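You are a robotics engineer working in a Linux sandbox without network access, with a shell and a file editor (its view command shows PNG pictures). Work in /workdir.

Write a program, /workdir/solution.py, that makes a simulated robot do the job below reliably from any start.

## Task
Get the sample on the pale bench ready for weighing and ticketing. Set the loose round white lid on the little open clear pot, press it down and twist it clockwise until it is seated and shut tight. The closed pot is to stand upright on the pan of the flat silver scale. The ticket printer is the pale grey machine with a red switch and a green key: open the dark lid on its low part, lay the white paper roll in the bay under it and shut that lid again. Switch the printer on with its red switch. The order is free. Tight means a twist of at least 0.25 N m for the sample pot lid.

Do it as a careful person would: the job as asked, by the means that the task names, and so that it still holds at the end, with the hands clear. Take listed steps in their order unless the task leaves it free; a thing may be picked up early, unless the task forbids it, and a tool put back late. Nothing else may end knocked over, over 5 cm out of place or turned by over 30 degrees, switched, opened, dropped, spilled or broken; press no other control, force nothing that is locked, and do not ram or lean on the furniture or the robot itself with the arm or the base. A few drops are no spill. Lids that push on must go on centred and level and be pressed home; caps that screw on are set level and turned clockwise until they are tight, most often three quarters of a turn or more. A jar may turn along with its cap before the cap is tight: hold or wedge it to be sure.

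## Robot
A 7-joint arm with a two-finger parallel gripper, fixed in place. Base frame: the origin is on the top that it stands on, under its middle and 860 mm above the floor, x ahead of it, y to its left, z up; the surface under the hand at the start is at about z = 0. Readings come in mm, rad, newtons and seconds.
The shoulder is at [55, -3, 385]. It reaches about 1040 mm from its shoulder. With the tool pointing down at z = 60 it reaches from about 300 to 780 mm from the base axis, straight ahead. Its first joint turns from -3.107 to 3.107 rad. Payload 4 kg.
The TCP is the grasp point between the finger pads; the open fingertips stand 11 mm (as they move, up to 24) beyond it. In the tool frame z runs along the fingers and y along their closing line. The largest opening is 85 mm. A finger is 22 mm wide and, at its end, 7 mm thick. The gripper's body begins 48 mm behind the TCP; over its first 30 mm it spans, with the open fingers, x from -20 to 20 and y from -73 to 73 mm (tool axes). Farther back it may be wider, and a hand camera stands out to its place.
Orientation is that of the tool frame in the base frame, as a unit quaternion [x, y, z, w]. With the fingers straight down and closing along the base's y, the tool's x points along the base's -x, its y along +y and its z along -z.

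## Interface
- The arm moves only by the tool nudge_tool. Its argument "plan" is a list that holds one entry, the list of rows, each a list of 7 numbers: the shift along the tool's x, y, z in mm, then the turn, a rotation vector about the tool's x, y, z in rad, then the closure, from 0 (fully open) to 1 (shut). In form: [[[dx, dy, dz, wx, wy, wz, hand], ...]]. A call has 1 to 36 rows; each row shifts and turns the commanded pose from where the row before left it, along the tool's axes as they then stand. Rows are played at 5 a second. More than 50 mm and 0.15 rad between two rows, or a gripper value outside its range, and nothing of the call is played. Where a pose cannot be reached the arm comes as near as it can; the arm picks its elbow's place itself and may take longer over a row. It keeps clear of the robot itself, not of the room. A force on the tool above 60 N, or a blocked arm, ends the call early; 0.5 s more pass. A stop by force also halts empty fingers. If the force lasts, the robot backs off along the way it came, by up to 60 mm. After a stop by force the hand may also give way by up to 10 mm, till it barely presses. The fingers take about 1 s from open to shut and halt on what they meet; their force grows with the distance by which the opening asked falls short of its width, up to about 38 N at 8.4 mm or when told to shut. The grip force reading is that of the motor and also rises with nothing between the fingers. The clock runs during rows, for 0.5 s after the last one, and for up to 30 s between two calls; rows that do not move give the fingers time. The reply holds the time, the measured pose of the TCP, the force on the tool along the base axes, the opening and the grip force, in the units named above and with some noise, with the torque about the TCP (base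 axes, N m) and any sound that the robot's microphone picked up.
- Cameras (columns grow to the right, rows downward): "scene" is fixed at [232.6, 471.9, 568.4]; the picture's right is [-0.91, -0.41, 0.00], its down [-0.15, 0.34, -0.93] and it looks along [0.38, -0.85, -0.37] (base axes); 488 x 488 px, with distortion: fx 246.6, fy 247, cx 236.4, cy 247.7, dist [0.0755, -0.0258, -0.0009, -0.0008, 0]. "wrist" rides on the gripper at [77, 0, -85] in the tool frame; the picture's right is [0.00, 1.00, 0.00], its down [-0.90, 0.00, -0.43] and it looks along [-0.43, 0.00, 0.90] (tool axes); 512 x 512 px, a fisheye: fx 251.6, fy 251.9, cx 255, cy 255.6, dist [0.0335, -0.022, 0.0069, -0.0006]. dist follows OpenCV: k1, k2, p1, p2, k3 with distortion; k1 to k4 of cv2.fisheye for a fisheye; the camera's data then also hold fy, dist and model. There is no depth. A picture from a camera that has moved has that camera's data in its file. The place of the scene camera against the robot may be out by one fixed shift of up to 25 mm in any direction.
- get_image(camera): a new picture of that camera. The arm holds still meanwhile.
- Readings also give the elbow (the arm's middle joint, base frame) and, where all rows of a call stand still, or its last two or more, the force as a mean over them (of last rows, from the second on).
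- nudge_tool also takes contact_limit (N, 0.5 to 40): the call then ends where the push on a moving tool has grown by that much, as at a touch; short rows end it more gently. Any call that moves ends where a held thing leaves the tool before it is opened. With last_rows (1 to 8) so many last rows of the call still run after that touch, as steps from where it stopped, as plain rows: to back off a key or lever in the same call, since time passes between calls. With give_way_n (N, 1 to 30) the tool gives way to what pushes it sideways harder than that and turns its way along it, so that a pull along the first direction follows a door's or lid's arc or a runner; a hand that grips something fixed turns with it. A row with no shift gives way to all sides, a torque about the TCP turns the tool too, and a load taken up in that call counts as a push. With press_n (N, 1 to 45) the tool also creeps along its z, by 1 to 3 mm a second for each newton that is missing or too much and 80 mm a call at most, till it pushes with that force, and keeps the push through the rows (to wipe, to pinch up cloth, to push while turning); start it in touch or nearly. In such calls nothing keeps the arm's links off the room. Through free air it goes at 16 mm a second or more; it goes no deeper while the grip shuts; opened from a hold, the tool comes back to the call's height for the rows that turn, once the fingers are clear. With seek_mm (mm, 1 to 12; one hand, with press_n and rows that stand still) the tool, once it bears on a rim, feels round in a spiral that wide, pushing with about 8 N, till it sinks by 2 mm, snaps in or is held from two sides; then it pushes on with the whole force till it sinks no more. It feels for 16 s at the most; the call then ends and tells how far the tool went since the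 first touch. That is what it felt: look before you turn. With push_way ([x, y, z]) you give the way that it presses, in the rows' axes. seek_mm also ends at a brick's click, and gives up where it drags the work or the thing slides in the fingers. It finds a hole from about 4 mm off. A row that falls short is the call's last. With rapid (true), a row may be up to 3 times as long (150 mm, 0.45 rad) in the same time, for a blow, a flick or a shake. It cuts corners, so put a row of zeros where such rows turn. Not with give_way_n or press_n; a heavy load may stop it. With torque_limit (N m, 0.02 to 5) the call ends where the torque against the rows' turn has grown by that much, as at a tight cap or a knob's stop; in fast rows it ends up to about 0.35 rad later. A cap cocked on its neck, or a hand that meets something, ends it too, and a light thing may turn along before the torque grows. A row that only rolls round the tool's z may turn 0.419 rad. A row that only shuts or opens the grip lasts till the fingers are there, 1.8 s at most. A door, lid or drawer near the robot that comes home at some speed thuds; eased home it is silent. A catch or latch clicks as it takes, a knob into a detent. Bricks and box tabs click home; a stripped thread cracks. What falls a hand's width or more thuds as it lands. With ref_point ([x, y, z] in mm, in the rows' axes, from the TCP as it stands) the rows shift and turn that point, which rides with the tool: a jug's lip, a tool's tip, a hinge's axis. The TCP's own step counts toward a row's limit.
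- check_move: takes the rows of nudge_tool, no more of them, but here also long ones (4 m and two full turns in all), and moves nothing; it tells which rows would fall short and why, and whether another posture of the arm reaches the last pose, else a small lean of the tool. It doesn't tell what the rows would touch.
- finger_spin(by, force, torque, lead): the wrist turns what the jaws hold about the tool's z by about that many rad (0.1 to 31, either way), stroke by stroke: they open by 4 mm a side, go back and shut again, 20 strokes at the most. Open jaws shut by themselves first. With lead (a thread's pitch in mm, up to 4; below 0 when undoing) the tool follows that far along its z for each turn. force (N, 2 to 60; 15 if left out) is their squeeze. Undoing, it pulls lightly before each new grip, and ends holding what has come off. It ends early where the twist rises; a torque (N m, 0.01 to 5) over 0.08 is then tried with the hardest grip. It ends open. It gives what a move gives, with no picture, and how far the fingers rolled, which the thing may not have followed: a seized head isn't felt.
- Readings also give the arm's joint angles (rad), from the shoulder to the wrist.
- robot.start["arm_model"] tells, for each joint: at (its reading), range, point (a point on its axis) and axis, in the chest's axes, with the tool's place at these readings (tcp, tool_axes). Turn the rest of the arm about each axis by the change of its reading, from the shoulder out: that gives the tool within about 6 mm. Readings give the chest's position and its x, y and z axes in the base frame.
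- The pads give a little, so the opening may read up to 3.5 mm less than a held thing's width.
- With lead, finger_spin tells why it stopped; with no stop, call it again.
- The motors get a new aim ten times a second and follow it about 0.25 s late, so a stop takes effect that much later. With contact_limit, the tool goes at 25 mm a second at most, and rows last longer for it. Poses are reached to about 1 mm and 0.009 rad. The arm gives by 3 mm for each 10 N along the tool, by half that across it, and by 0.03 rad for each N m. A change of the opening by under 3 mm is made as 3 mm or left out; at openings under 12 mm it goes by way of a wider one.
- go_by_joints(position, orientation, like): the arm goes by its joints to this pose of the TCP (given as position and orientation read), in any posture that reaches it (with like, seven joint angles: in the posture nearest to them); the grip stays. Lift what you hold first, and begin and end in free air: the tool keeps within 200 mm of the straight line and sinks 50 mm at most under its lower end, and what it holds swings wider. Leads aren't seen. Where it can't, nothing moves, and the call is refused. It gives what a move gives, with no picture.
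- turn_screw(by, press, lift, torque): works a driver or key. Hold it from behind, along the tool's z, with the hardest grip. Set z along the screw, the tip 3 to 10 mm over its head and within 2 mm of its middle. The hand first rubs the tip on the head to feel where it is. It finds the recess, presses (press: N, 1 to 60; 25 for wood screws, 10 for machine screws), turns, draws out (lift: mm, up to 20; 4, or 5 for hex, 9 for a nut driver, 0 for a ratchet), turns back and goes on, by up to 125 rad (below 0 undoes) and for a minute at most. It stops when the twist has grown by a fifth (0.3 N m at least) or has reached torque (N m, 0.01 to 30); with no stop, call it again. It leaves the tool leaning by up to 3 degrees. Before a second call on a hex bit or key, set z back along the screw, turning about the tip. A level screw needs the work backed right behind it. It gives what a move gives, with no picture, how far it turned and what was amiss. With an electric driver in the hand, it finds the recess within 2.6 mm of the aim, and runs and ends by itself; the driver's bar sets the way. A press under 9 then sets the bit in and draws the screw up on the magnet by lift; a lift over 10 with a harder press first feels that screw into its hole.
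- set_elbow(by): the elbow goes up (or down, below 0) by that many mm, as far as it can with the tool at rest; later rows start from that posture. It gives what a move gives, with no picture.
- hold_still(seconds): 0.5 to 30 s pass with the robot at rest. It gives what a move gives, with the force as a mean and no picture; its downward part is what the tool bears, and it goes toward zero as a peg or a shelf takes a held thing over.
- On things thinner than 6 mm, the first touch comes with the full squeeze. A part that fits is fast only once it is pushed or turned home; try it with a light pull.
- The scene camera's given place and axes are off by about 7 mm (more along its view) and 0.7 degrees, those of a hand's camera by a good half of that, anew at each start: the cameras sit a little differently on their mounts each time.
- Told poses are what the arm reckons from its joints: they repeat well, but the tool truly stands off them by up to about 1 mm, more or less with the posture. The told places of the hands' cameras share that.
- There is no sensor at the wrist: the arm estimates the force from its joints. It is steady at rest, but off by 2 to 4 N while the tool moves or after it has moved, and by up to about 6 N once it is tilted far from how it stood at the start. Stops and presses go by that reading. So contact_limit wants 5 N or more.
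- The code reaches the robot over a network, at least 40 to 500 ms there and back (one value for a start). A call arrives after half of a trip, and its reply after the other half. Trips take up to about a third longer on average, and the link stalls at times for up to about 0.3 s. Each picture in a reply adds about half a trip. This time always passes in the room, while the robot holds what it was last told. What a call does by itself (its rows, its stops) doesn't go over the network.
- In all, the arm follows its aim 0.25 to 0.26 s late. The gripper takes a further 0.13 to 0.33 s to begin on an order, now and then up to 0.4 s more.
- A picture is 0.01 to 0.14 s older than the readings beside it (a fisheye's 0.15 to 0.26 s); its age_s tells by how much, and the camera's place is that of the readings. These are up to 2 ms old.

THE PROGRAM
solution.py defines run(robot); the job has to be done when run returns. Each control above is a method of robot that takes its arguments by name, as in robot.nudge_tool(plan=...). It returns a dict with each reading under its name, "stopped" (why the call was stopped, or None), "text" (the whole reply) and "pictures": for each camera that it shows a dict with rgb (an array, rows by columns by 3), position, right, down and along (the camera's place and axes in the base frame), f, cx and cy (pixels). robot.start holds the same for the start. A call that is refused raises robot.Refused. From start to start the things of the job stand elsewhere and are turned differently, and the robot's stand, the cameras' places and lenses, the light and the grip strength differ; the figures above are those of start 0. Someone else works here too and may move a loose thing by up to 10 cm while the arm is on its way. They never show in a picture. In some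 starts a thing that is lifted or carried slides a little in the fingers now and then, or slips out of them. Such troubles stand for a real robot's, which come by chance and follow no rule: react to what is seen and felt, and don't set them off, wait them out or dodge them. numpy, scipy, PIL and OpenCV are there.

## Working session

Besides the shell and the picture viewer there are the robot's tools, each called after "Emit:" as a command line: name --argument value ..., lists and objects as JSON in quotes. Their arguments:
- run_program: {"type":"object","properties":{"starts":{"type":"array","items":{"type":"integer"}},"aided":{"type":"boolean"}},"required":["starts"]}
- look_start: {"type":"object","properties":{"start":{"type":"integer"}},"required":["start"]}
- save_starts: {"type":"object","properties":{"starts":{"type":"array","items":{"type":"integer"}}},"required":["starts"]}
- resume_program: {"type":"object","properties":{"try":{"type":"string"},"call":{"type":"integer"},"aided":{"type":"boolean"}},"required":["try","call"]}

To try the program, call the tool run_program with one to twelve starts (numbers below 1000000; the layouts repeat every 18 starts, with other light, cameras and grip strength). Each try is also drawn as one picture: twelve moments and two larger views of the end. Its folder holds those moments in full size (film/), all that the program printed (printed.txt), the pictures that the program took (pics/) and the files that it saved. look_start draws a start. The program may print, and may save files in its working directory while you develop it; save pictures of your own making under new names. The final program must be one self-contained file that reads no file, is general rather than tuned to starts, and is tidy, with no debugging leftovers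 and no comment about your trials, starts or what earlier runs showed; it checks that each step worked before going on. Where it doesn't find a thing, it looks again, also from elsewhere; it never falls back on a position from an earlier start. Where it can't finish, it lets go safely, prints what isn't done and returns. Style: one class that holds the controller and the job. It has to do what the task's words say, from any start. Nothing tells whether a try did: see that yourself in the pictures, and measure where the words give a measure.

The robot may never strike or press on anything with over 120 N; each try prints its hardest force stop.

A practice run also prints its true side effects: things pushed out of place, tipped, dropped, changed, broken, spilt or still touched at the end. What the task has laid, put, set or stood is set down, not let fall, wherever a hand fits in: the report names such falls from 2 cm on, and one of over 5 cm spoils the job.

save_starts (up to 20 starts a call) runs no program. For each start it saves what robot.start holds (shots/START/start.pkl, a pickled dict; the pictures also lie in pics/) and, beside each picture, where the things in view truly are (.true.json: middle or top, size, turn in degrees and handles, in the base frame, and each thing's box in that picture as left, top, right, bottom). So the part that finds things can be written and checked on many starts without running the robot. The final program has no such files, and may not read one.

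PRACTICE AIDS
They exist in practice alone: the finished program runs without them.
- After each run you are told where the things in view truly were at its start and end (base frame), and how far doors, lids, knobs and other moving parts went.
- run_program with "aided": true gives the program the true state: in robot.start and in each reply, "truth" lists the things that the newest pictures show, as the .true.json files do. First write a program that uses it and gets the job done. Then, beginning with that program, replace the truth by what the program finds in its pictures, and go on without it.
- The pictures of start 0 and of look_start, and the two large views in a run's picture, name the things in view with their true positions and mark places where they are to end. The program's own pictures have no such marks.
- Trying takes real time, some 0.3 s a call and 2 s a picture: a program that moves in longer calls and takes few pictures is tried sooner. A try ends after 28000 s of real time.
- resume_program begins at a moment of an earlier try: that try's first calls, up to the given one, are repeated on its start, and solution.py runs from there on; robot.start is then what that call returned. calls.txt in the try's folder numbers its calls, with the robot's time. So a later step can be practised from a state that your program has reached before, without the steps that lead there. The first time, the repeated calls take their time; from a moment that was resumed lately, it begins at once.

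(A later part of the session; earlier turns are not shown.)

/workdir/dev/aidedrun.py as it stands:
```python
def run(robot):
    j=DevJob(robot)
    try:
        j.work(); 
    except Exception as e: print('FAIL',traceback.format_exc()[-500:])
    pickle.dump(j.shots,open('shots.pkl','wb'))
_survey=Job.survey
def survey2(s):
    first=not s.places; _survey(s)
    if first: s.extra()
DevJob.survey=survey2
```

Emit:
run_program --starts '[12,13,14]' --aided true

```text
start 12: the program ran to its end; ended at 208 s after 124 calls; force stops 0; side effects: none; picture: runs/020_start12/film.png
truly, at the start (base frame, mm): sample pot middle [694.0, -13.0, 20.0], turned 120.0 degrees; check scale pan top [540.0, 258.0, 18.0], turned 0.0 degrees; ticket roll lid middle [219.0, 439.0, 110.0], turned to -0.0 degrees (shut 0.0, open 105.0); ticket roll middle [322.0, -61.0, 26.0], turned 171.0 degrees; ticket station power switch middle [187.0, 364.0, 72.0], turned to -8.0 degrees (shut -8.0, open 8.0)
truly, at the end (base frame, mm): sample pot middle [539.0, 258.0, 38.0], turned 73.0 degrees; check scale pan top [540.0, 258.0, 18.0], turned 0.0 degrees; ticket roll lid middle [219.0, 439.0, 110.0], turned to -0.0 degrees (shut 0.0, open 105.0); ticket roll middle [322.0, -61.0, 26.0], turned 171.0 degrees; ticket station power switch middle [187.0, 364.0, 72.0], turned to -8.0 degrees (shut -8.0, open 8.0); sample pot lid middle [539.0, 258.0, 55.0], turned 52.0 degrees; check scale middle [540.0, 240.0, 9.0], turned 0.0 degrees; check scale tare button middle [595.0, 154.0, 19.0], slid to -0.0 (shut 0.0, open 2.0); rubber stamp middle [350.0, 300.0, 39.0], turned 10.0 degrees; return slip card middle [320.0, 175.0, 0.0], turned 4.0 degrees; ink pad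 middle [470.0, 470.0, 8.0], turned 0.0 degrees; slate blue tester bottle middle [640.0, 490.0, 88.0], turned 0.0 degrees; green print key middle [242.0, 365.0, 73.0], slid to -0.0 (shut 0.0, open 4.0); copper brown shampoo bottle pump middle [768.0, 496.0, 206.0], slid to -0.0 (shut 0.0, open 8.0); price ticket station plug middle [360.0, 558.0, 85.0], turned 0.0 degrees; copper brown shampoo bottle middle [770.0, 500.0, 93.0], turned 0.0 degrees
truly, parts that move: ticket roll lid turns from 0 (shut) to 105 (open) degrees: -0 at the start, -0 to -0 on the way, -0 at the end; ticket station power switch turns from -8 (shut) to 8 (open) degrees: -8 at the start, -8 to -8 on the way, -8 at the end; green print key slides from 0 (shut) to 4 (open) mm: -0 at the start, -0 to -0 on the way, -0 at the end; spray bottle trigger turns from 0 (shut) to 20 (open) degrees: -0 at the start, -0 to -0 on the way, -0 at the end; slate blue tester bottle pump slides from 0 (shut) to 8 (open) mm: -0 at the start, -0 to -0 on the way, -0 at the end; check scale tare button slides from 0 (shut) to 2 (open) mm: -0 at the start, -0 to -0 on the way, -0 at the end; hair oil box flap turns from 0 (shut) to 160 (open) degrees: -0 at the start, -0 to -0 on the way, -0 at the end; copper brown shampoo bottle pump slides from 0 (shut) to 8 (open) mm: -0 at the start, -0 to -0 on the way, -0 at the end
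Setback: the printer is out of reach.
Setback: the printer is out of reach.
Setback: the printer is out of reach.
Setback: the printer is out of reach.
Setback: the printer is out of reach.
Setback: the printer is out of reach.
Setback: the printer is out of reach.
Setback: the printer is out of reach.
SHORT ['back_off', 'work'] [  5. -18. -49.] [1.581, 0.307, 0.812, 1.054, 0.112, 2.053, -1.6]
Setback: the printer is out of reach.
SHORT ['back_off', 'work'] [  7. -24. -65.] [1.581, 0.307, 0.812, 1.054, 0.112, 2.053, -1.6]
Setback: the printer is out of reach.
SHORT ['back_off', 'work'] [  7. -24. -65.] [1.581, 0.307, 0.812, 1.054, 0.112, 2.053, -1.6]
reset approach [ 1.6  0.3  0.8  1.1  0.1  2.1 -1.6] [ 0.   0.6 -0.   2.2  0.1  0.4  2.3] 13.2
held lid [ 0.   0.3 -0.3] 0
neck [0.4 0.  0.5] (232, 120)
turned [ 6.3 -1.5 -2.7] 0.01 (344, 94) [0.318, 1.283, 0.853, 1.077, -0.922, 1.127, -2.009]
tight [10.7  1.1 -0.1] 0.07 4.6 (340, 88) row 9: the torque g
tight [20.   0.7 -0.2] 0.1 3.9 (340, 83) row 8: the torque g
tight [32.1  1.1 -0.1] 0.04 4.3 (339, 73) row 10: the torque 
Not done: the paper roll is not in the shut printer; the printer is not switched on.

start 13: the program ran to its end; ended at 308 s after 173 calls; force stops 0; side effects: none; picture: runs/020_start13/film.png
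truly, at the start (base frame, mm): sample pot middle [244.0, 149.0, 20.0], turned 87.0 degrees; check scale pan top [437.0, 72.0, 18.0], turned -135.0 degrees; ticket roll lid middle [792.0, 172.0, 110.0], turned to -0.0 degrees (shut 0.0, open 105.0); ticket roll middle [573.0, 488.0, 26.0], turned -6.0 degrees; ticket station power switch middle [762.0, 247.0, 72.0], turned to -8.0 degrees (shut -8.0, open 8.0); rubber stamp middle [601.0, 177.0, 39.0], turned -125.0 degrees; green print key middle [723.0, 207.0, 73.0], slid to -0.0 (shut 0.0, open 4.0); return slip card middle [534.0, 286.0, 0.0], turned -131.0 degrees; check scale middle [424.0, 85.0, 9.0], turned -135.0 degrees; sample pot lid middle [396.0, 339.0, 6.0], turned -135.0 degrees
truly, at the end (base frame, mm): sample pot middle [437.0, 73.0, 38.0], turned 29.0 degrees; check scale pan top [437.0, 72.0, 18.0], turned -135.0 degrees; ticket roll lid middle [792.0, 172.0, 110.0], turned to -0.0 degrees (shut 0.0, open 105.0); ticket station power switch middle [762.0, 247.0, 72.0], turned to 8.0 degrees (shut -8.0, open 8.0); sample pot lid middle [437.0, 73.0, 55.0], turned -93.0 degrees; check scale middle [424.0, 85.0, 9.0], turned -135.0 degrees; check scale tare button middle [325.0, 107.0, 19.0], slid to -0.0 (shut 0.0, open 2.0); slate blue tester bottle pump middle [528.0, -160.0, 194.0], slid to -0.0 (shut 0.0, open 8.0); slate blue tester bottle middle [530.0, -163.0, 88.0], turned -135.0 degrees; copper brown shampoo bottle pump middle [444.0, -258.0, 206.0], slid to -0.0 (shut 0.0, open 8.0); rubber stamp middle [601.0, 177.0, 39.0], turned -125.0 degrees; ink pad middle [636.0, -28.0, 8.0], turned -135.0 degrees; return slip card middle [534.0, 286.0, 0.0], turned -131.0 degrees; copper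 brown shampoo bottle middle [446.0, -262.0, 93.0], turned -135.0 degrees; sage green hair oil box flap middle [352.0, -324.0, 152.0], turned to -0.0 degrees (shut 0.0, open 160.0); green print key middle [723.0, 207.0, 73.0], slid to -0.0 (shut 0.0, open 4.0)
truly, parts that move: ticket roll lid turns from 0 (shut) to 105 (open) degrees: -0 at the start, -0 to 105 on the way, -0 at the end; ticket station power switch turns from -8 (shut) to 8 (open) degrees: -8 at the start, -8 to 8 on the way, 8 at the end; green print key slides from 0 (shut) to 4 (open) mm: -0 at the start, -0 to -0 on the way, -0 at the end; check scale tare button slides from 0 (shut) to 2 (open) mm: -0 at the start, -0 to -0 on the way, -0 at the end; slate blue tester bottle pump slides from 0 (shut) to 8 (open) mm: -0 at the start, -0 to -0 on the way, -0 at the end; copper brown shampoo bottle pump slides from 0 (shut) to 8 (open) mm: -0 at the start, -0 to -0 on the way, -0 at the end; sage green hair oil box flap turns from 0 (shut) to 160 (open) degrees: -0 at the start, -0 to -0 on the way, -0 at the end; sage green hair oil box flap turns from 0 (shut) to 160 (open) degrees: -0 at the start, -0 to -0 on the way, -0 at the end
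held roll [ 1.5 -0.1 -0.7] 5
bay 4.0 [ 0.7 57.1 91.6] 91.1
reset shut_printer [ 0.1  0.8  0.5  1.7  1.3 -0.8 -1.1] [-0.2  0.7 -0.   1.6 -1.7  0.5  2.1] 11.1
reset look_at_printer [ 0.3  0.6  0.3  1.9 -2.2  0.5  2.4] [ 0.1  0.6 -0.   1.9  0.7 -0.4 -0.5] 10.6
reset look_at_printer [ 1.4  1.   1.1  1.6 -0.1  0.5 -1. ] [ 1.   0.7  0.4  1.6  0.9  0.7 -1.9] 3.0
held lid [ 0.7 -1.1 -0.8] 0
neck [-0.2 -0.2 -0.6] (135, 88)
turned [ 2.1  1.5 -4.4] -0.03 (248, 60) [1.203, 0.922, 0.644, 2.136, -1.244, 0.534, -1.326]
tight [2.9 2.8 0.3] -0.12 7.6 (239, 49) row 15: the torque 
tight [4.3 4.4 0.1] -0.02 5.6 (240, 46) row 8: the torque g
tight [ 7.4  8.3 -0.4] -0.03 6.1 (238, 29) row 13: the torque 
STOP ['move', 'move'] stopped in row 1: the held thing left the tool; the commanded pose is  [338. 263.  75.] 18.0
The job is done.

start 14: the program ran to its end; ended at 296 s after 159 calls; force stops 0; side effects: none; picture: runs/020_start14/film.png
truly, at the start (base frame, mm): sample pot middle [410.0, 88.0, 20.0], turned 3.0 degrees; check scale pan top [410.0, -258.0, 18.0], turned 180.0 degrees; ticket roll lid middle [731.0, -439.0, 110.0], turned to -0.0 degrees (shut 0.0, open 105.0); ticket roll middle [925.0, -49.0, 26.0], turned -127.0 degrees; ticket station power switch middle [763.0, -364.0, 72.0], turned to -8.0 degrees (shut -8.0, open 8.0)
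truly, at the end (base frame, mm): sample pot middle [408.0, -257.0, 38.0], turned -55.0 degrees; check scale pan top [410.0, -258.0, 18.0], turned 180.0 degrees; ticket roll lid middle [731.0, -439.0, 110.0], turned to -0.0 degrees (shut 0.0, open 105.0); sample pot lid middle [408.0, -257.0, 55.0], turned -117.0 degrees; check scale middle [410.0, -240.0, 9.0], turned 180.0 degrees; check scale tare button middle [355.0, -154.0, 19.0], slid to -0.0 (shut 0.0, open 2.0); slate blue tester bottle pump middle [310.0, -487.0, 194.0], slid to -0.0 (shut 0.0, open 8.0); slate blue tester bottle middle [310.0, -490.0, 88.0], turned 180.0 degrees; copper brown shampoo bottle pump middle [182.0, -497.0, 206.0], slid to -0.0 (shut 0.0, open 8.0); rubber stamp middle [600.0, -300.0, 39.0], turned -170.0 degrees; ink pad middle [480.0, -470.0, 8.0], turned 180.0 degrees; return slip card middle [630.0, -175.0, 0.0], turned -176.0 degrees; copper brown shampoo bottle middle [180.0, -500.0, 93.0], turned 180.0 degrees; sage green hair oil box flap middle [70.0, -478.0, 152.0], turned to -0.0 degrees (shut 0.0, open 160.0); hair oil box flap middle [-15.0, -188.0, 152.0], turned to -0.0 degrees (shut 0.0, open 160.0); price ticket station plug middle [590.0, -558.0, 85.0], turned 180.0 degrees
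truly, parts that move: ticket roll lid turns from 0 (shut) to 105 (open) degrees: -0 at the start, -0 to 105 on the way, -0 at the end; ticket station power switch turns from -8 (shut) to 8 (open) degrees: -8 at the start, -8 to 8 on the way, 8 at the end; check scale tare button slides from 0 (shut) to 2 (open) mm: -0 at the start, -0 to -0 on the way, -0 at the end; slate blue tester bottle pump slides from 0 (shut) to 8 (open) mm: -0 at the start, -0 to -0 on the way, -0 at the end; copper brown shampoo bottle pump slides from 0 (shut) to 8 (open) mm: -0 at the start, -0 to -0 on the way, -0 at the end; green print key slides from 0 (shut) to 4 (open) mm: -0 at the start, -0 to -0 on the way, -0 at the end; sage green hair oil box flap turns from 0 (shut) to 160 (open) degrees: -0 at the start, -0 to -0 on the way, -0 at the end; sage green hair oil box flap turns from 0 (shut) to 160 (open) degrees: -0 at the start, -0 to -0 on the way, -0 at the end
reset survey [-0.3  0.1  1.2  2.2 -0.4  0.4  0.4] [-1.3  0.1  0.1  2.2 -0.1  0.3  0.1] 4.8
reset extra [ 0.8  0.9  0.8  1.9 -0.5  0.5 -0.9] [ 0.3  0.8  0.1  1.9  0.6  0.6 -1.8] 3.2
held roll [-1.2 -0.6 -1.4] 14
bay 16.0 [-2.1 56.5 94.2] 94.4
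reset shut_printer [-1.5  1.1 -1.2  1.4  1.2  0.3 -0.2] [-1.3  0.9 -0.6  1.4 -0.7  0.2  1.4] 5.2
reset look_at_printer [-1.2  0.9 -0.9  1.7 -0.9 -0.3  1.6] [-0.7  0.7 -0.1  1.7  0.9 -0.3 -0.6] 5.5
held lid [-0.6 -0.1 -0.3] 0
neck [ 0.3 -0.1  0.1] (196, 3)
turned [ 2.5  0.6 -3.2] 0.22 (305, -21) [0.717, 0.925, 0.675, 2.164, -1.283, 0.548, -1.283]
tight [ 2.7  0.3 -0.1] 0.14 4.8 (302, -25) row 9: the torque g
tight [7.1 1.3 0.1] 0.1 5.3 (298, -44) row 15: the torque 
tight [10.2  3.5  0. ] 0.07 6.6 (298, -55) row 10: the torque 
The job is done.
```

```bash
cd /workdir; ls; ls src dev runs; cat dev/mk.sh; cat src/a_head.py src/b_math.py
```

```text
__pycache__
dev
pics
runs
shots
solution.py
src
start0
dev:
aidedbase.py
aidedrun.py
cal.py
crop.py
devjob.py
e1.py
e2.py
e3.py
e4.py
ed.py
g1.py
g2.py
g3.py
lay.py
lib.py
m_scene0.png
m_scene1.png
m_scene2.png
m_wrist0.png
m_wrist1.png
m_wrist2.png
mk.sh
mont.py
rep.py
s.png
sheet.py
ss.py
summ.py
t1.py
vis.py

runs:
002_start6
003_start12
004_start6
005_start12
006_start6
007_start6
008_start6
009_start6
010_start6
011_start10
011_start12
011_start9
012_start10
012_start12
012_start9
013_start10
013_start12
014_start12
015_start0
016_start0
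017_start0
018_start0
018_start9
019_start9
020_start12
020_start13
020_start14

src:
a_head.py
b_math.py
d_vision.py
m_motion.py
p_job.py
cd /workdir; cat src/[a-y]_*.py dev/aidedbase.py ${1:-dev/aidedrun.py} > solution.py; python3 -m py_compile solution.py
"""Loads the ticket printer and switches it on, caps the sample pot and stands it on the scale.

Lengths are in mm and angles in rad. A pose is a pair (position, rotation matrix). The bench top is z = 0.
The printer's own frame lies on the bench under the middle of its lid's hinge, with x along the hinge toward
the tall part and y toward the front. The scale's y points to its display.
"""
import cv2
import numpy as np
from scipy import ndimage
from scipy.spatial.transform import Rotation

DEG = np.pi / 180
ACROSS, AHEAD, UP = np.eye(3)
OPEN = 85.0

POT_RADIUS, POT_HEIGHT = 22.5, 40.0
LID_RADIUS, LID_HEIGHT = 25.3, 12.0
CLOSED_HEIGHT = 43.0
ROLL_RADIUS, ROLL_LENGTH = 26.0, 78.0
PAN = np.array([0.0, -18.0, 18.0])
HINGE = np.array([0.0, 0.0, 110.0])
BAY = np.array([2.0, 55.0, 35.0])
SWITCH = np.array([34.0, 142.0, 82.0])
BULK = {"printer": [((-66, -5, 0), (190, 146, 113)), ((68, -5, 0), (190, 138, 190)), ((-45, 130, 0), (48, 166, 37))],
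        "scale": [((-85, -110, 0), (85, 110, 22))],
        "pot": [((-23, -23, 0), (23, 23, 40))]}

OVER_BENCH, OVER_PRINTER = 130.0, 300.0

def unit(v):
    v = np.asarray(v, float)
    return v / (np.linalg.norm(v, axis=-1, keepdims=True) + 1e-12)


def wrap(angle, period=2 * np.pi):
    return (angle + period / 2) % period - period / 2


def turn(rotvec):
    return Rotation.from_rotvec(rotvec).as_matrix()


def heading(angle):
    return np.array([np.cos(angle), np.sin(angle), 0.0])


def direction(v):
    return np.arctan2(v[1], v[0])


def tool_axes(yaw, lean=(0.0, 0.0)):
    """Fingers down with the camera toward yaw, then swung so that they point off by the vector lean."""
    return turn([lean[1], -lean[0], 0.0]) @ turn(UP * yaw) @ np.diag([1.0, -1.0, -1.0])


def leaning(yaw, tilt):
    """Fingers tilted toward yaw, with the camera on the upper side."""
    return tool_axes(yaw, tilt * heading(yaw))


def yaw_and_lean(axes):
    lean = unit(axes[:2, 2]) * np.arccos(np.clip(-axes[2, 2], -1, 1))
    return direction(turn([-lean[1], lean[0], 0.0]) @ axes[:, 0]), lean


def tip_length(width):
    """How far the fingertips stand beyond the TCP at this opening."""
    return np.sqrt(57.5 ** 2 - (width / 2 - 5.5) ** 2) - 33.0



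def hand_points(width):
    """Corners of the fingers, knuckles, body and camera in the tool's frame."""
    half, tip = width / 2, tip_length(width)
    corners = [(11, half, tip), (11, half + 8, tip), (9, half + 14, tip - 8), (9, half + 14, tip - 26), (14, half + 32, tip - 48),
               (20, 70, -80), (34, 34, -110), (34, 34, -170), (34, 34, -240)]
    camera = [(95, y, z) for y in (-45, 0, 45) for z in (-75, -100)]
    return np.array([(a * x, b * y, z) for x, y, z in corners for a in (-1, 1) for b in (-1, 1)] + camera, float)


def round_hinge(along, radius, degrees):
    """A point of the printer's frame on the arc of its lid."""
    return HINGE + turn(ACROSS * degrees * DEG) @ (along, radius, 0.0)


def check(condition, trouble):
    if not condition:
        raise RuntimeError(trouble)
```

```bash
cd /workdir; cat src/d_vision.py src/m_motion.py
```

```text
def project(view, points):
    """Pixels of points in a fisheye view."""
    local = (points - view["eye"]) @ view["axes"]
    off_axis = np.hypot(local[..., 0], local[..., 1]) + 1e-9
    angle = np.arctan2(off_axis, local[..., 2])
    scale = angle * np.polyval([*view["dist"][::-1], 1.0], angle ** 2) / off_axis
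    return local[..., :2] * scale[..., None] * [view["f"], view["fy"]] + [view["cx"], view["cy"]]


def sample(image, pixels):
    flat = pixels.reshape(-1, 2).astype(np.float32)
    padded = np.resize(flat, (len(flat) // 1024 + 1, 1024, 2))
    values = cv2.remap(image, padded, None, cv2.INTER_LINEAR)
    return values.reshape(-1, *image.shape[2:])[:len(flat)].reshape(*pixels.shape[:-1], *image.shape[2:])


def edges(points, along, brighter):
    """Rows of a point on an edge, the edge's direction and the way to its brighter side."""
    return np.hstack(np.broadcast_arrays(points, unit(along), unit(brighter)))


def line(start, end, brighter, spacing=6.0):
    span = np.subtract(end, start)
    count = max(2, int(np.linalg.norm(span) / spacing))
    return edges(start + np.outer((np.arange(count) + 0.5) / count, span), span, brighter)


def ring(radius, height, count=40):
    """A level circle that is brighter inside."""
    out = np.array([heading(a) for a in np.arange(count) * 2 * np.pi / count])
    return edges(radius * out + UP * height, np.cross(UP, out), -out)


def cylinder(eye, radius, low, high):
    """The silhouette of a bright cylinder on the z axis, as seen from eye."""
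    parts = []
    for height, end_seen in ((low, eye[2] < low), (high, eye[2] > high)):
        rim = ring(radius, height)
        rim[:, 6:] = unit(UP * (low + high) / 2 - rim[:, :3])
        parts.append(rim[(rim[:, :2] @ eye[:2] > radius ** 2) != end_seen])
    if np.hypot(*eye[:2]) > radius:
        for side in (-1, 1):
            out = heading(direction(eye) + side * np.arccos(radius / np.hypot(*eye[:2])))
            parts.append(line(radius * out + UP * low, radius * out + UP * high, -out, 4.0))
    return np.vstack(parts)


def placed(outline, pose):
    origin, axes = pose
    return np.hstack([outline[:, :3] @ axes.T + origin, outline[:, 3:6] @ axes.T, outline[:, 6:] @ axes.T])


def seen_edges(view, outline):
    """Pixels of edge points and their normals toward the brighter side."""
    pixels = project(view, outline[..., :3])
    along = unit(project(view, outline[..., :3] + outline[..., 3:6]) - pixels)
    normals = along[..., ::-1] * [1, -1]
    side = ((project(view, outline[..., :3] + outline[..., 6:]) - pixels) * normals).sum(-1)
    return pixels, normals * np.sign(side)[..., None]


def nearest_steps(image, pixels, normals, reach):
    """Distance along each normal to the best step up in brightness, and that step's relative height."""
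    offsets = np.arange(-np.ceil(2 * reach) - 3, np.ceil(2 * reach) + 4) / 2
    profile = sample(image, pixels[:, None] + offsets[:, None] * normals[:, None])
    slope, offsets = profile[:, 2:] - profile[:, :-2], offsets[1:-1]
    peaks = (slope[:, 1:-1] >= slope[:, :-2]) & (slope[:, 1:-1] >= slope[:, 2:])
    merit = peaks * np.sqrt(np.maximum(slope[:, 1:-1], 0)) * np.exp(-0.5 * (offsets[1:-1] / reach) ** 2)
    rows, best = np.arange(len(pixels)), merit.argmax(1) + 1
    before, peak, after = (slope[rows, best + k] for k in (-1, 0, 1))
    shift = np.clip(0.25 * (after - before) / (2 * peak - before - after + 1e-6), -0.5, 0.5)
    return offsets[best] + shift, (merit.max(1) > 0) * peak / (profile[rows, best + 1] + 10)


def shifted(pose, change):
    """A pose after a shift and a turn in its own axes."""
    origin, axes = pose
    return origin + axes @ change[:3], axes @ turn(change[3:])


def fit(views, outline_from, pose, slack, reach=8.0, channel="grey"):
    """Lays an outline on the edges in some views.

    slack tells how far each of the pose's six freedoms may be off. Returns the pose and the share of the
    outline that has an edge under it.
    """
    slack = np.array(slack, float)
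    free = np.diag(slack)[slack > 0]
    drift = np.zeros(len(free))
    for reach in np.geomspace(reach, 1.5, 7):
        rates, gaps, heights = [], [], []
        for view in views:
            outline = outline_from((view["eye"] - pose[0]) @ pose[1])
            pixels, normals = seen_edges(view, placed(outline, pose))
            clear = sample(view["clear"], pixels) > 0.99
            points, pixels, normals = outline[clear, :3], pixels[clear], normals[clear]
            if len(points) == 0:
                continue
            gap, height = nearest_steps(view[channel], pixels, normals, reach)
            moved = np.array([points @ axes.T + origin for origin, axes in (shifted(pose, 0.01 * f) for f in free)])
            rates.append(100 * ((project(view, moved) - pixels) * normals).sum(-1).T)
            gaps.append(gap)
            heights.append(height)
        if sum(map(len, gaps)) < 12:
            return pose, 0.0
        rates, gaps, heights = map(np.concatenate, (rates, gaps, heights))
        step = np.zeros(len(free))
        for scale in (reach, reach / 2, reach / 4, reach / 4):
            weights = np.clip(heights / 0.04, 0, 1) / (1 + ((gaps - rates @ step) / scale) ** 2) ** 2
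            step = np.linalg.solve(rates.T * weights @ rates + np.eye(len(free)), rates.T * weights @ gaps - drift)
        drift += step
        pose = shifted(pose, step @ free)
    return pose, np.mean((np.abs(gaps - rates @ step) < 1.0) & (heights > 0.015))

class Job:
    def __init__(self, robot):
        self.robot = robot
        self.reading = robot.start
        model = robot.start["arm_model"]
        joints = np.array(model["point"]) + robot.start["chest position"]
        self.shoulder = np.array([joints[0, 0], joints[0, 1], joints[1, 2]])
        self.upper_arm = np.linalg.norm(joints[3] - joints[1])
        self.forearm = np.linalg.norm(joints[5] - joints[3])
        self.hand_length = np.linalg.norm(np.array(model["tcp"]) - model["point"][5])
        self.reach = (255.0, self.upper_arm + self.forearm - 10.0)
        self.opening = OPEN
        self.aim = None
        self.heard = ""
        self.take(robot.start)
        self.mount = None
        self.places = {}
        self.held = None
        self.view = None
        self.loaded = False
        self.bay_tilt = 0.0

    # ------------------------------------------------------------------ moving

    def take(self, reply):
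        self.reading = reply
        self.position = np.array(reply["position"], float)
        self.axes = Rotation.from_quat(reply["orientation"]).as_matrix()
        self.width = reply["width"]
        self.heard += str(reply.get("heard") or "")
        return reply

    def wrist(self, position, axes):
        """The wrist's centre, from the shoulder."""
        return position - self.hand_length * axes[:, 2] - self.shoulder

    def bearing(self, position):
        return direction(position[:2] - self.shoulder[:2])

    def posture(self, position, axes):
        """The joint angles for a pose with the elbow straight up and the wrist unflipped."""
        wrist = self.wrist(position, axes)
        span = np.linalg.norm(wrist)
        bend = np.arccos(np.clip((span ** 2 - self.upper_arm ** 2 - self.forearm ** 2) / (2 * self.upper_arm * self.forearm), -1, 1))
        lift = np.arccos(wrist[2] / span) - np.arctan2(self.forearm * np.sin(bend), self.upper_arm + self.forearm * np.cos(bend))
        hand = (turn(UP * direction(wrist)) @ turn(AHEAD * (lift + bend))).T @ axes @ turn(UP * np.pi)
        roll = direction(hand[:, 2])
        roll = wrap(roll, np.pi) if abs(roll) > 2.2 else roll
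        pitch = np.arctan2(hand[:, 2] @ heading(roll), hand[2, 2])
        twist = direction((turn(UP * roll) @ turn(AHEAD * pitch)).T @ hand[:, 0])
        return np.array([direction(wrist), lift, 0.0, bend, -roll, pitch, -twist])

    def reachable(self, position, axes, margin=0.0):
        wrist = self.wrist(position, axes)
        return (self.reach[0] + margin <= np.linalg.norm(wrist) <= self.reach[1] - margin
                and abs(wrap(yaw_and_lean(axes)[0] - direction(wrist))) < 2.7
                and np.all(np.abs(self.posture(position, axes)[5:]) < (1.95, 2.85)))

    def into_reach(self, position, axes):
        """The nearest position at this height that the wrist can serve."""
        wrist = self.wrist(position, axes)
        near, far = np.sqrt(np.maximum(np.square(self.reach) - wrist[2] ** 2, 150.0 ** 2))
        out = np.hypot(*wrist[:2])
        return position + heading(direction(wrist)) * (np.clip(out, near, far) - out)

    def play(self, rows, **limits):
        """Plays rows of shifts and turns at the present opening; returns why they stopped, if they did."""
        rows = [[*map(float, row), float(1 - self.opening / OPEN)] for row in rows]
        for first in range(0, len(rows), 36):
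            reply = self.take(self.robot.nudge_tool(plan=[rows[first:first + 36]], **limits))
            if reply["stopped"]:
                break
        if reply["stopped"] or "press_n" in limits:
            self.aim = None
        if self.held and (self.width < self.held["width"] - 3 or "left the tool" in (reply["stopped"] or "")):
            name = self.held["name"]
            if self.width < self.held["width"] - 1.5:
                self.note_held_place()
                self.held = None
            raise RuntimeError(f"the {name} slipped out of the fingers")
        return reply["stopped"]

    def follow(self, poses, step=35.0, **limits):
        """Moves in straight lines through the poses; returns why it stopped, if it did."""
        position, axes = self.aim or (self.position, self.axes)
        rows = []
        for goal, goal_axes in poses:
            spin = Rotation.from_matrix(axes.T @ goal_axes).as_rotvec()
            count = max(1, int(np.ceil(max(np.linalg.norm(goal - position) / step, np.linalg.norm(spin) / 0.14))))
            for i in range(count):
                rows.append([*(axes @ turn(spin * i / count)).T @ (goal - position) / count, *spin / count])
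            position, axes = goal, goal_axes
        self.aim = (position, axes)
        return self.play(rows, **limits)

    def off_aim(self, position, axes):
        """The distance from a pose, with a turn counted at 150 mm from its axis."""
        spin = Rotation.from_matrix(self.axes.T @ axes).magnitude()
        return max(np.linalg.norm(self.position - position), 150 * spin)

    def move(self, position, axes=None, step=35.0, within=2.0):
        """A straight move through free air, corrected by the readings."""
        axes = (self.aim or (None, self.axes))[1] if axes is None else axes
        for _ in range(3):
            stopped = self.follow([(position, axes)], step)
            if not stopped and self.off_aim(position, axes) < within:
                break
            self.aim = None
        return self.off_aim(position, axes) < 4.0

    def swing(self, position, axes, step=45.0):
        """Moves round the robot to a pose, turning the wrist the way that avoids its stop."""
        def polar(p, r, twist_now):
            yaw, lean = yaw_and_lean(r)
            wrist_bearing = direction(self.wrist(p, r)) + twist_now
            offset = p - self.shoulder
            return np.array([direction(offset), np.hypot(*offset[:2]), p[2], wrist_bearing + wrap(yaw - wrist_bearing), *lean])

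        roll, pitch, twist = self.reading["joint angles"][4:]
        start = polar(*(self.aim or (self.position, self.axes)), twist + roll * np.cos(pitch))
        end = polar(position, axes, 0.0)
        change = np.abs(end - start)
        count = int(max(np.hypot(change[0] * max(start[1], end[1]), np.hypot(*change[1:3])) / step,
                        np.linalg.norm(change[3:]) / 0.13)) + 1
        poses = []
        for s in np.linspace(start, end, count + 1)[1:-1]:
            between = tool_axes(s[3], s[4:])
            point = self.shoulder * [1, 1, 0] + s[1] * heading(s[0]) + s[2] * UP
            poses.append((self.into_reach(point, between), between))
        return self.follow(poses + [(position, axes)], step=48.0)

    def straighten(self, position, axes):
        """Brings the arm back to its plain posture at this pose if its elbow has drifted or its wrist has flipped."""
        line = unit(self.wrist(self.position, self.axes))
        elbow = np.array(self.reading["elbow"]) - self.shoulder
        elbow -= line * (elbow @ line)
        if np.linalg.norm(elbow) > 60 and unit(elbow) @ unit(UP - line * line[2]) < np.cos(25 * DEG):
            self.take(self.robot.set_elbow(by=400))
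            self.aim = None
        if np.abs(self.reading["joint angles"] - self.posture(position, axes)).max() > 1.2:
            lift = UP * max(0.0, OVER_BENCH - min(position[2], self.position[2]))
            self.follow([(self.into_reach(self.position + lift, self.axes), self.axes)])
            position = self.into_reach(position + lift, axes)
            self.take(self.robot.go_by_joints(position=position.tolist(), like=self.posture(position, axes).tolist(),
                                              orientation=Rotation.from_matrix(axes).as_quat().tolist()))
            self.aim = None

    def travel(self, position, axes, height):
        """Goes to a pose by way of a clear height."""
        if self.position[2] < height - 5:
            self.follow([(self.into_reach(self.position + UP * (height - self.position[2]), self.axes), self.axes)])
        self.straighten(self.position, self.axes)
        above = self.into_reach(position + UP * max(0.0, height - position[2]), axes)
        self.swing(above, axes)
        self.straighten(above, axes)
        check(self.move(position, axes), "the arm fell short of its goal")

    def grip(self, opening):
        self.opening = opening
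        self.play([[0.0] * 6] * 4)
        return self.width

    def touch(self, position, force=6.0, step=2.5):
        """Moves slowly toward a position; true if something was met on the way."""
        axes = (self.aim or (None, self.axes))[1]
        return bool(self.follow([(position, axes)], step, contact_limit=force))
```

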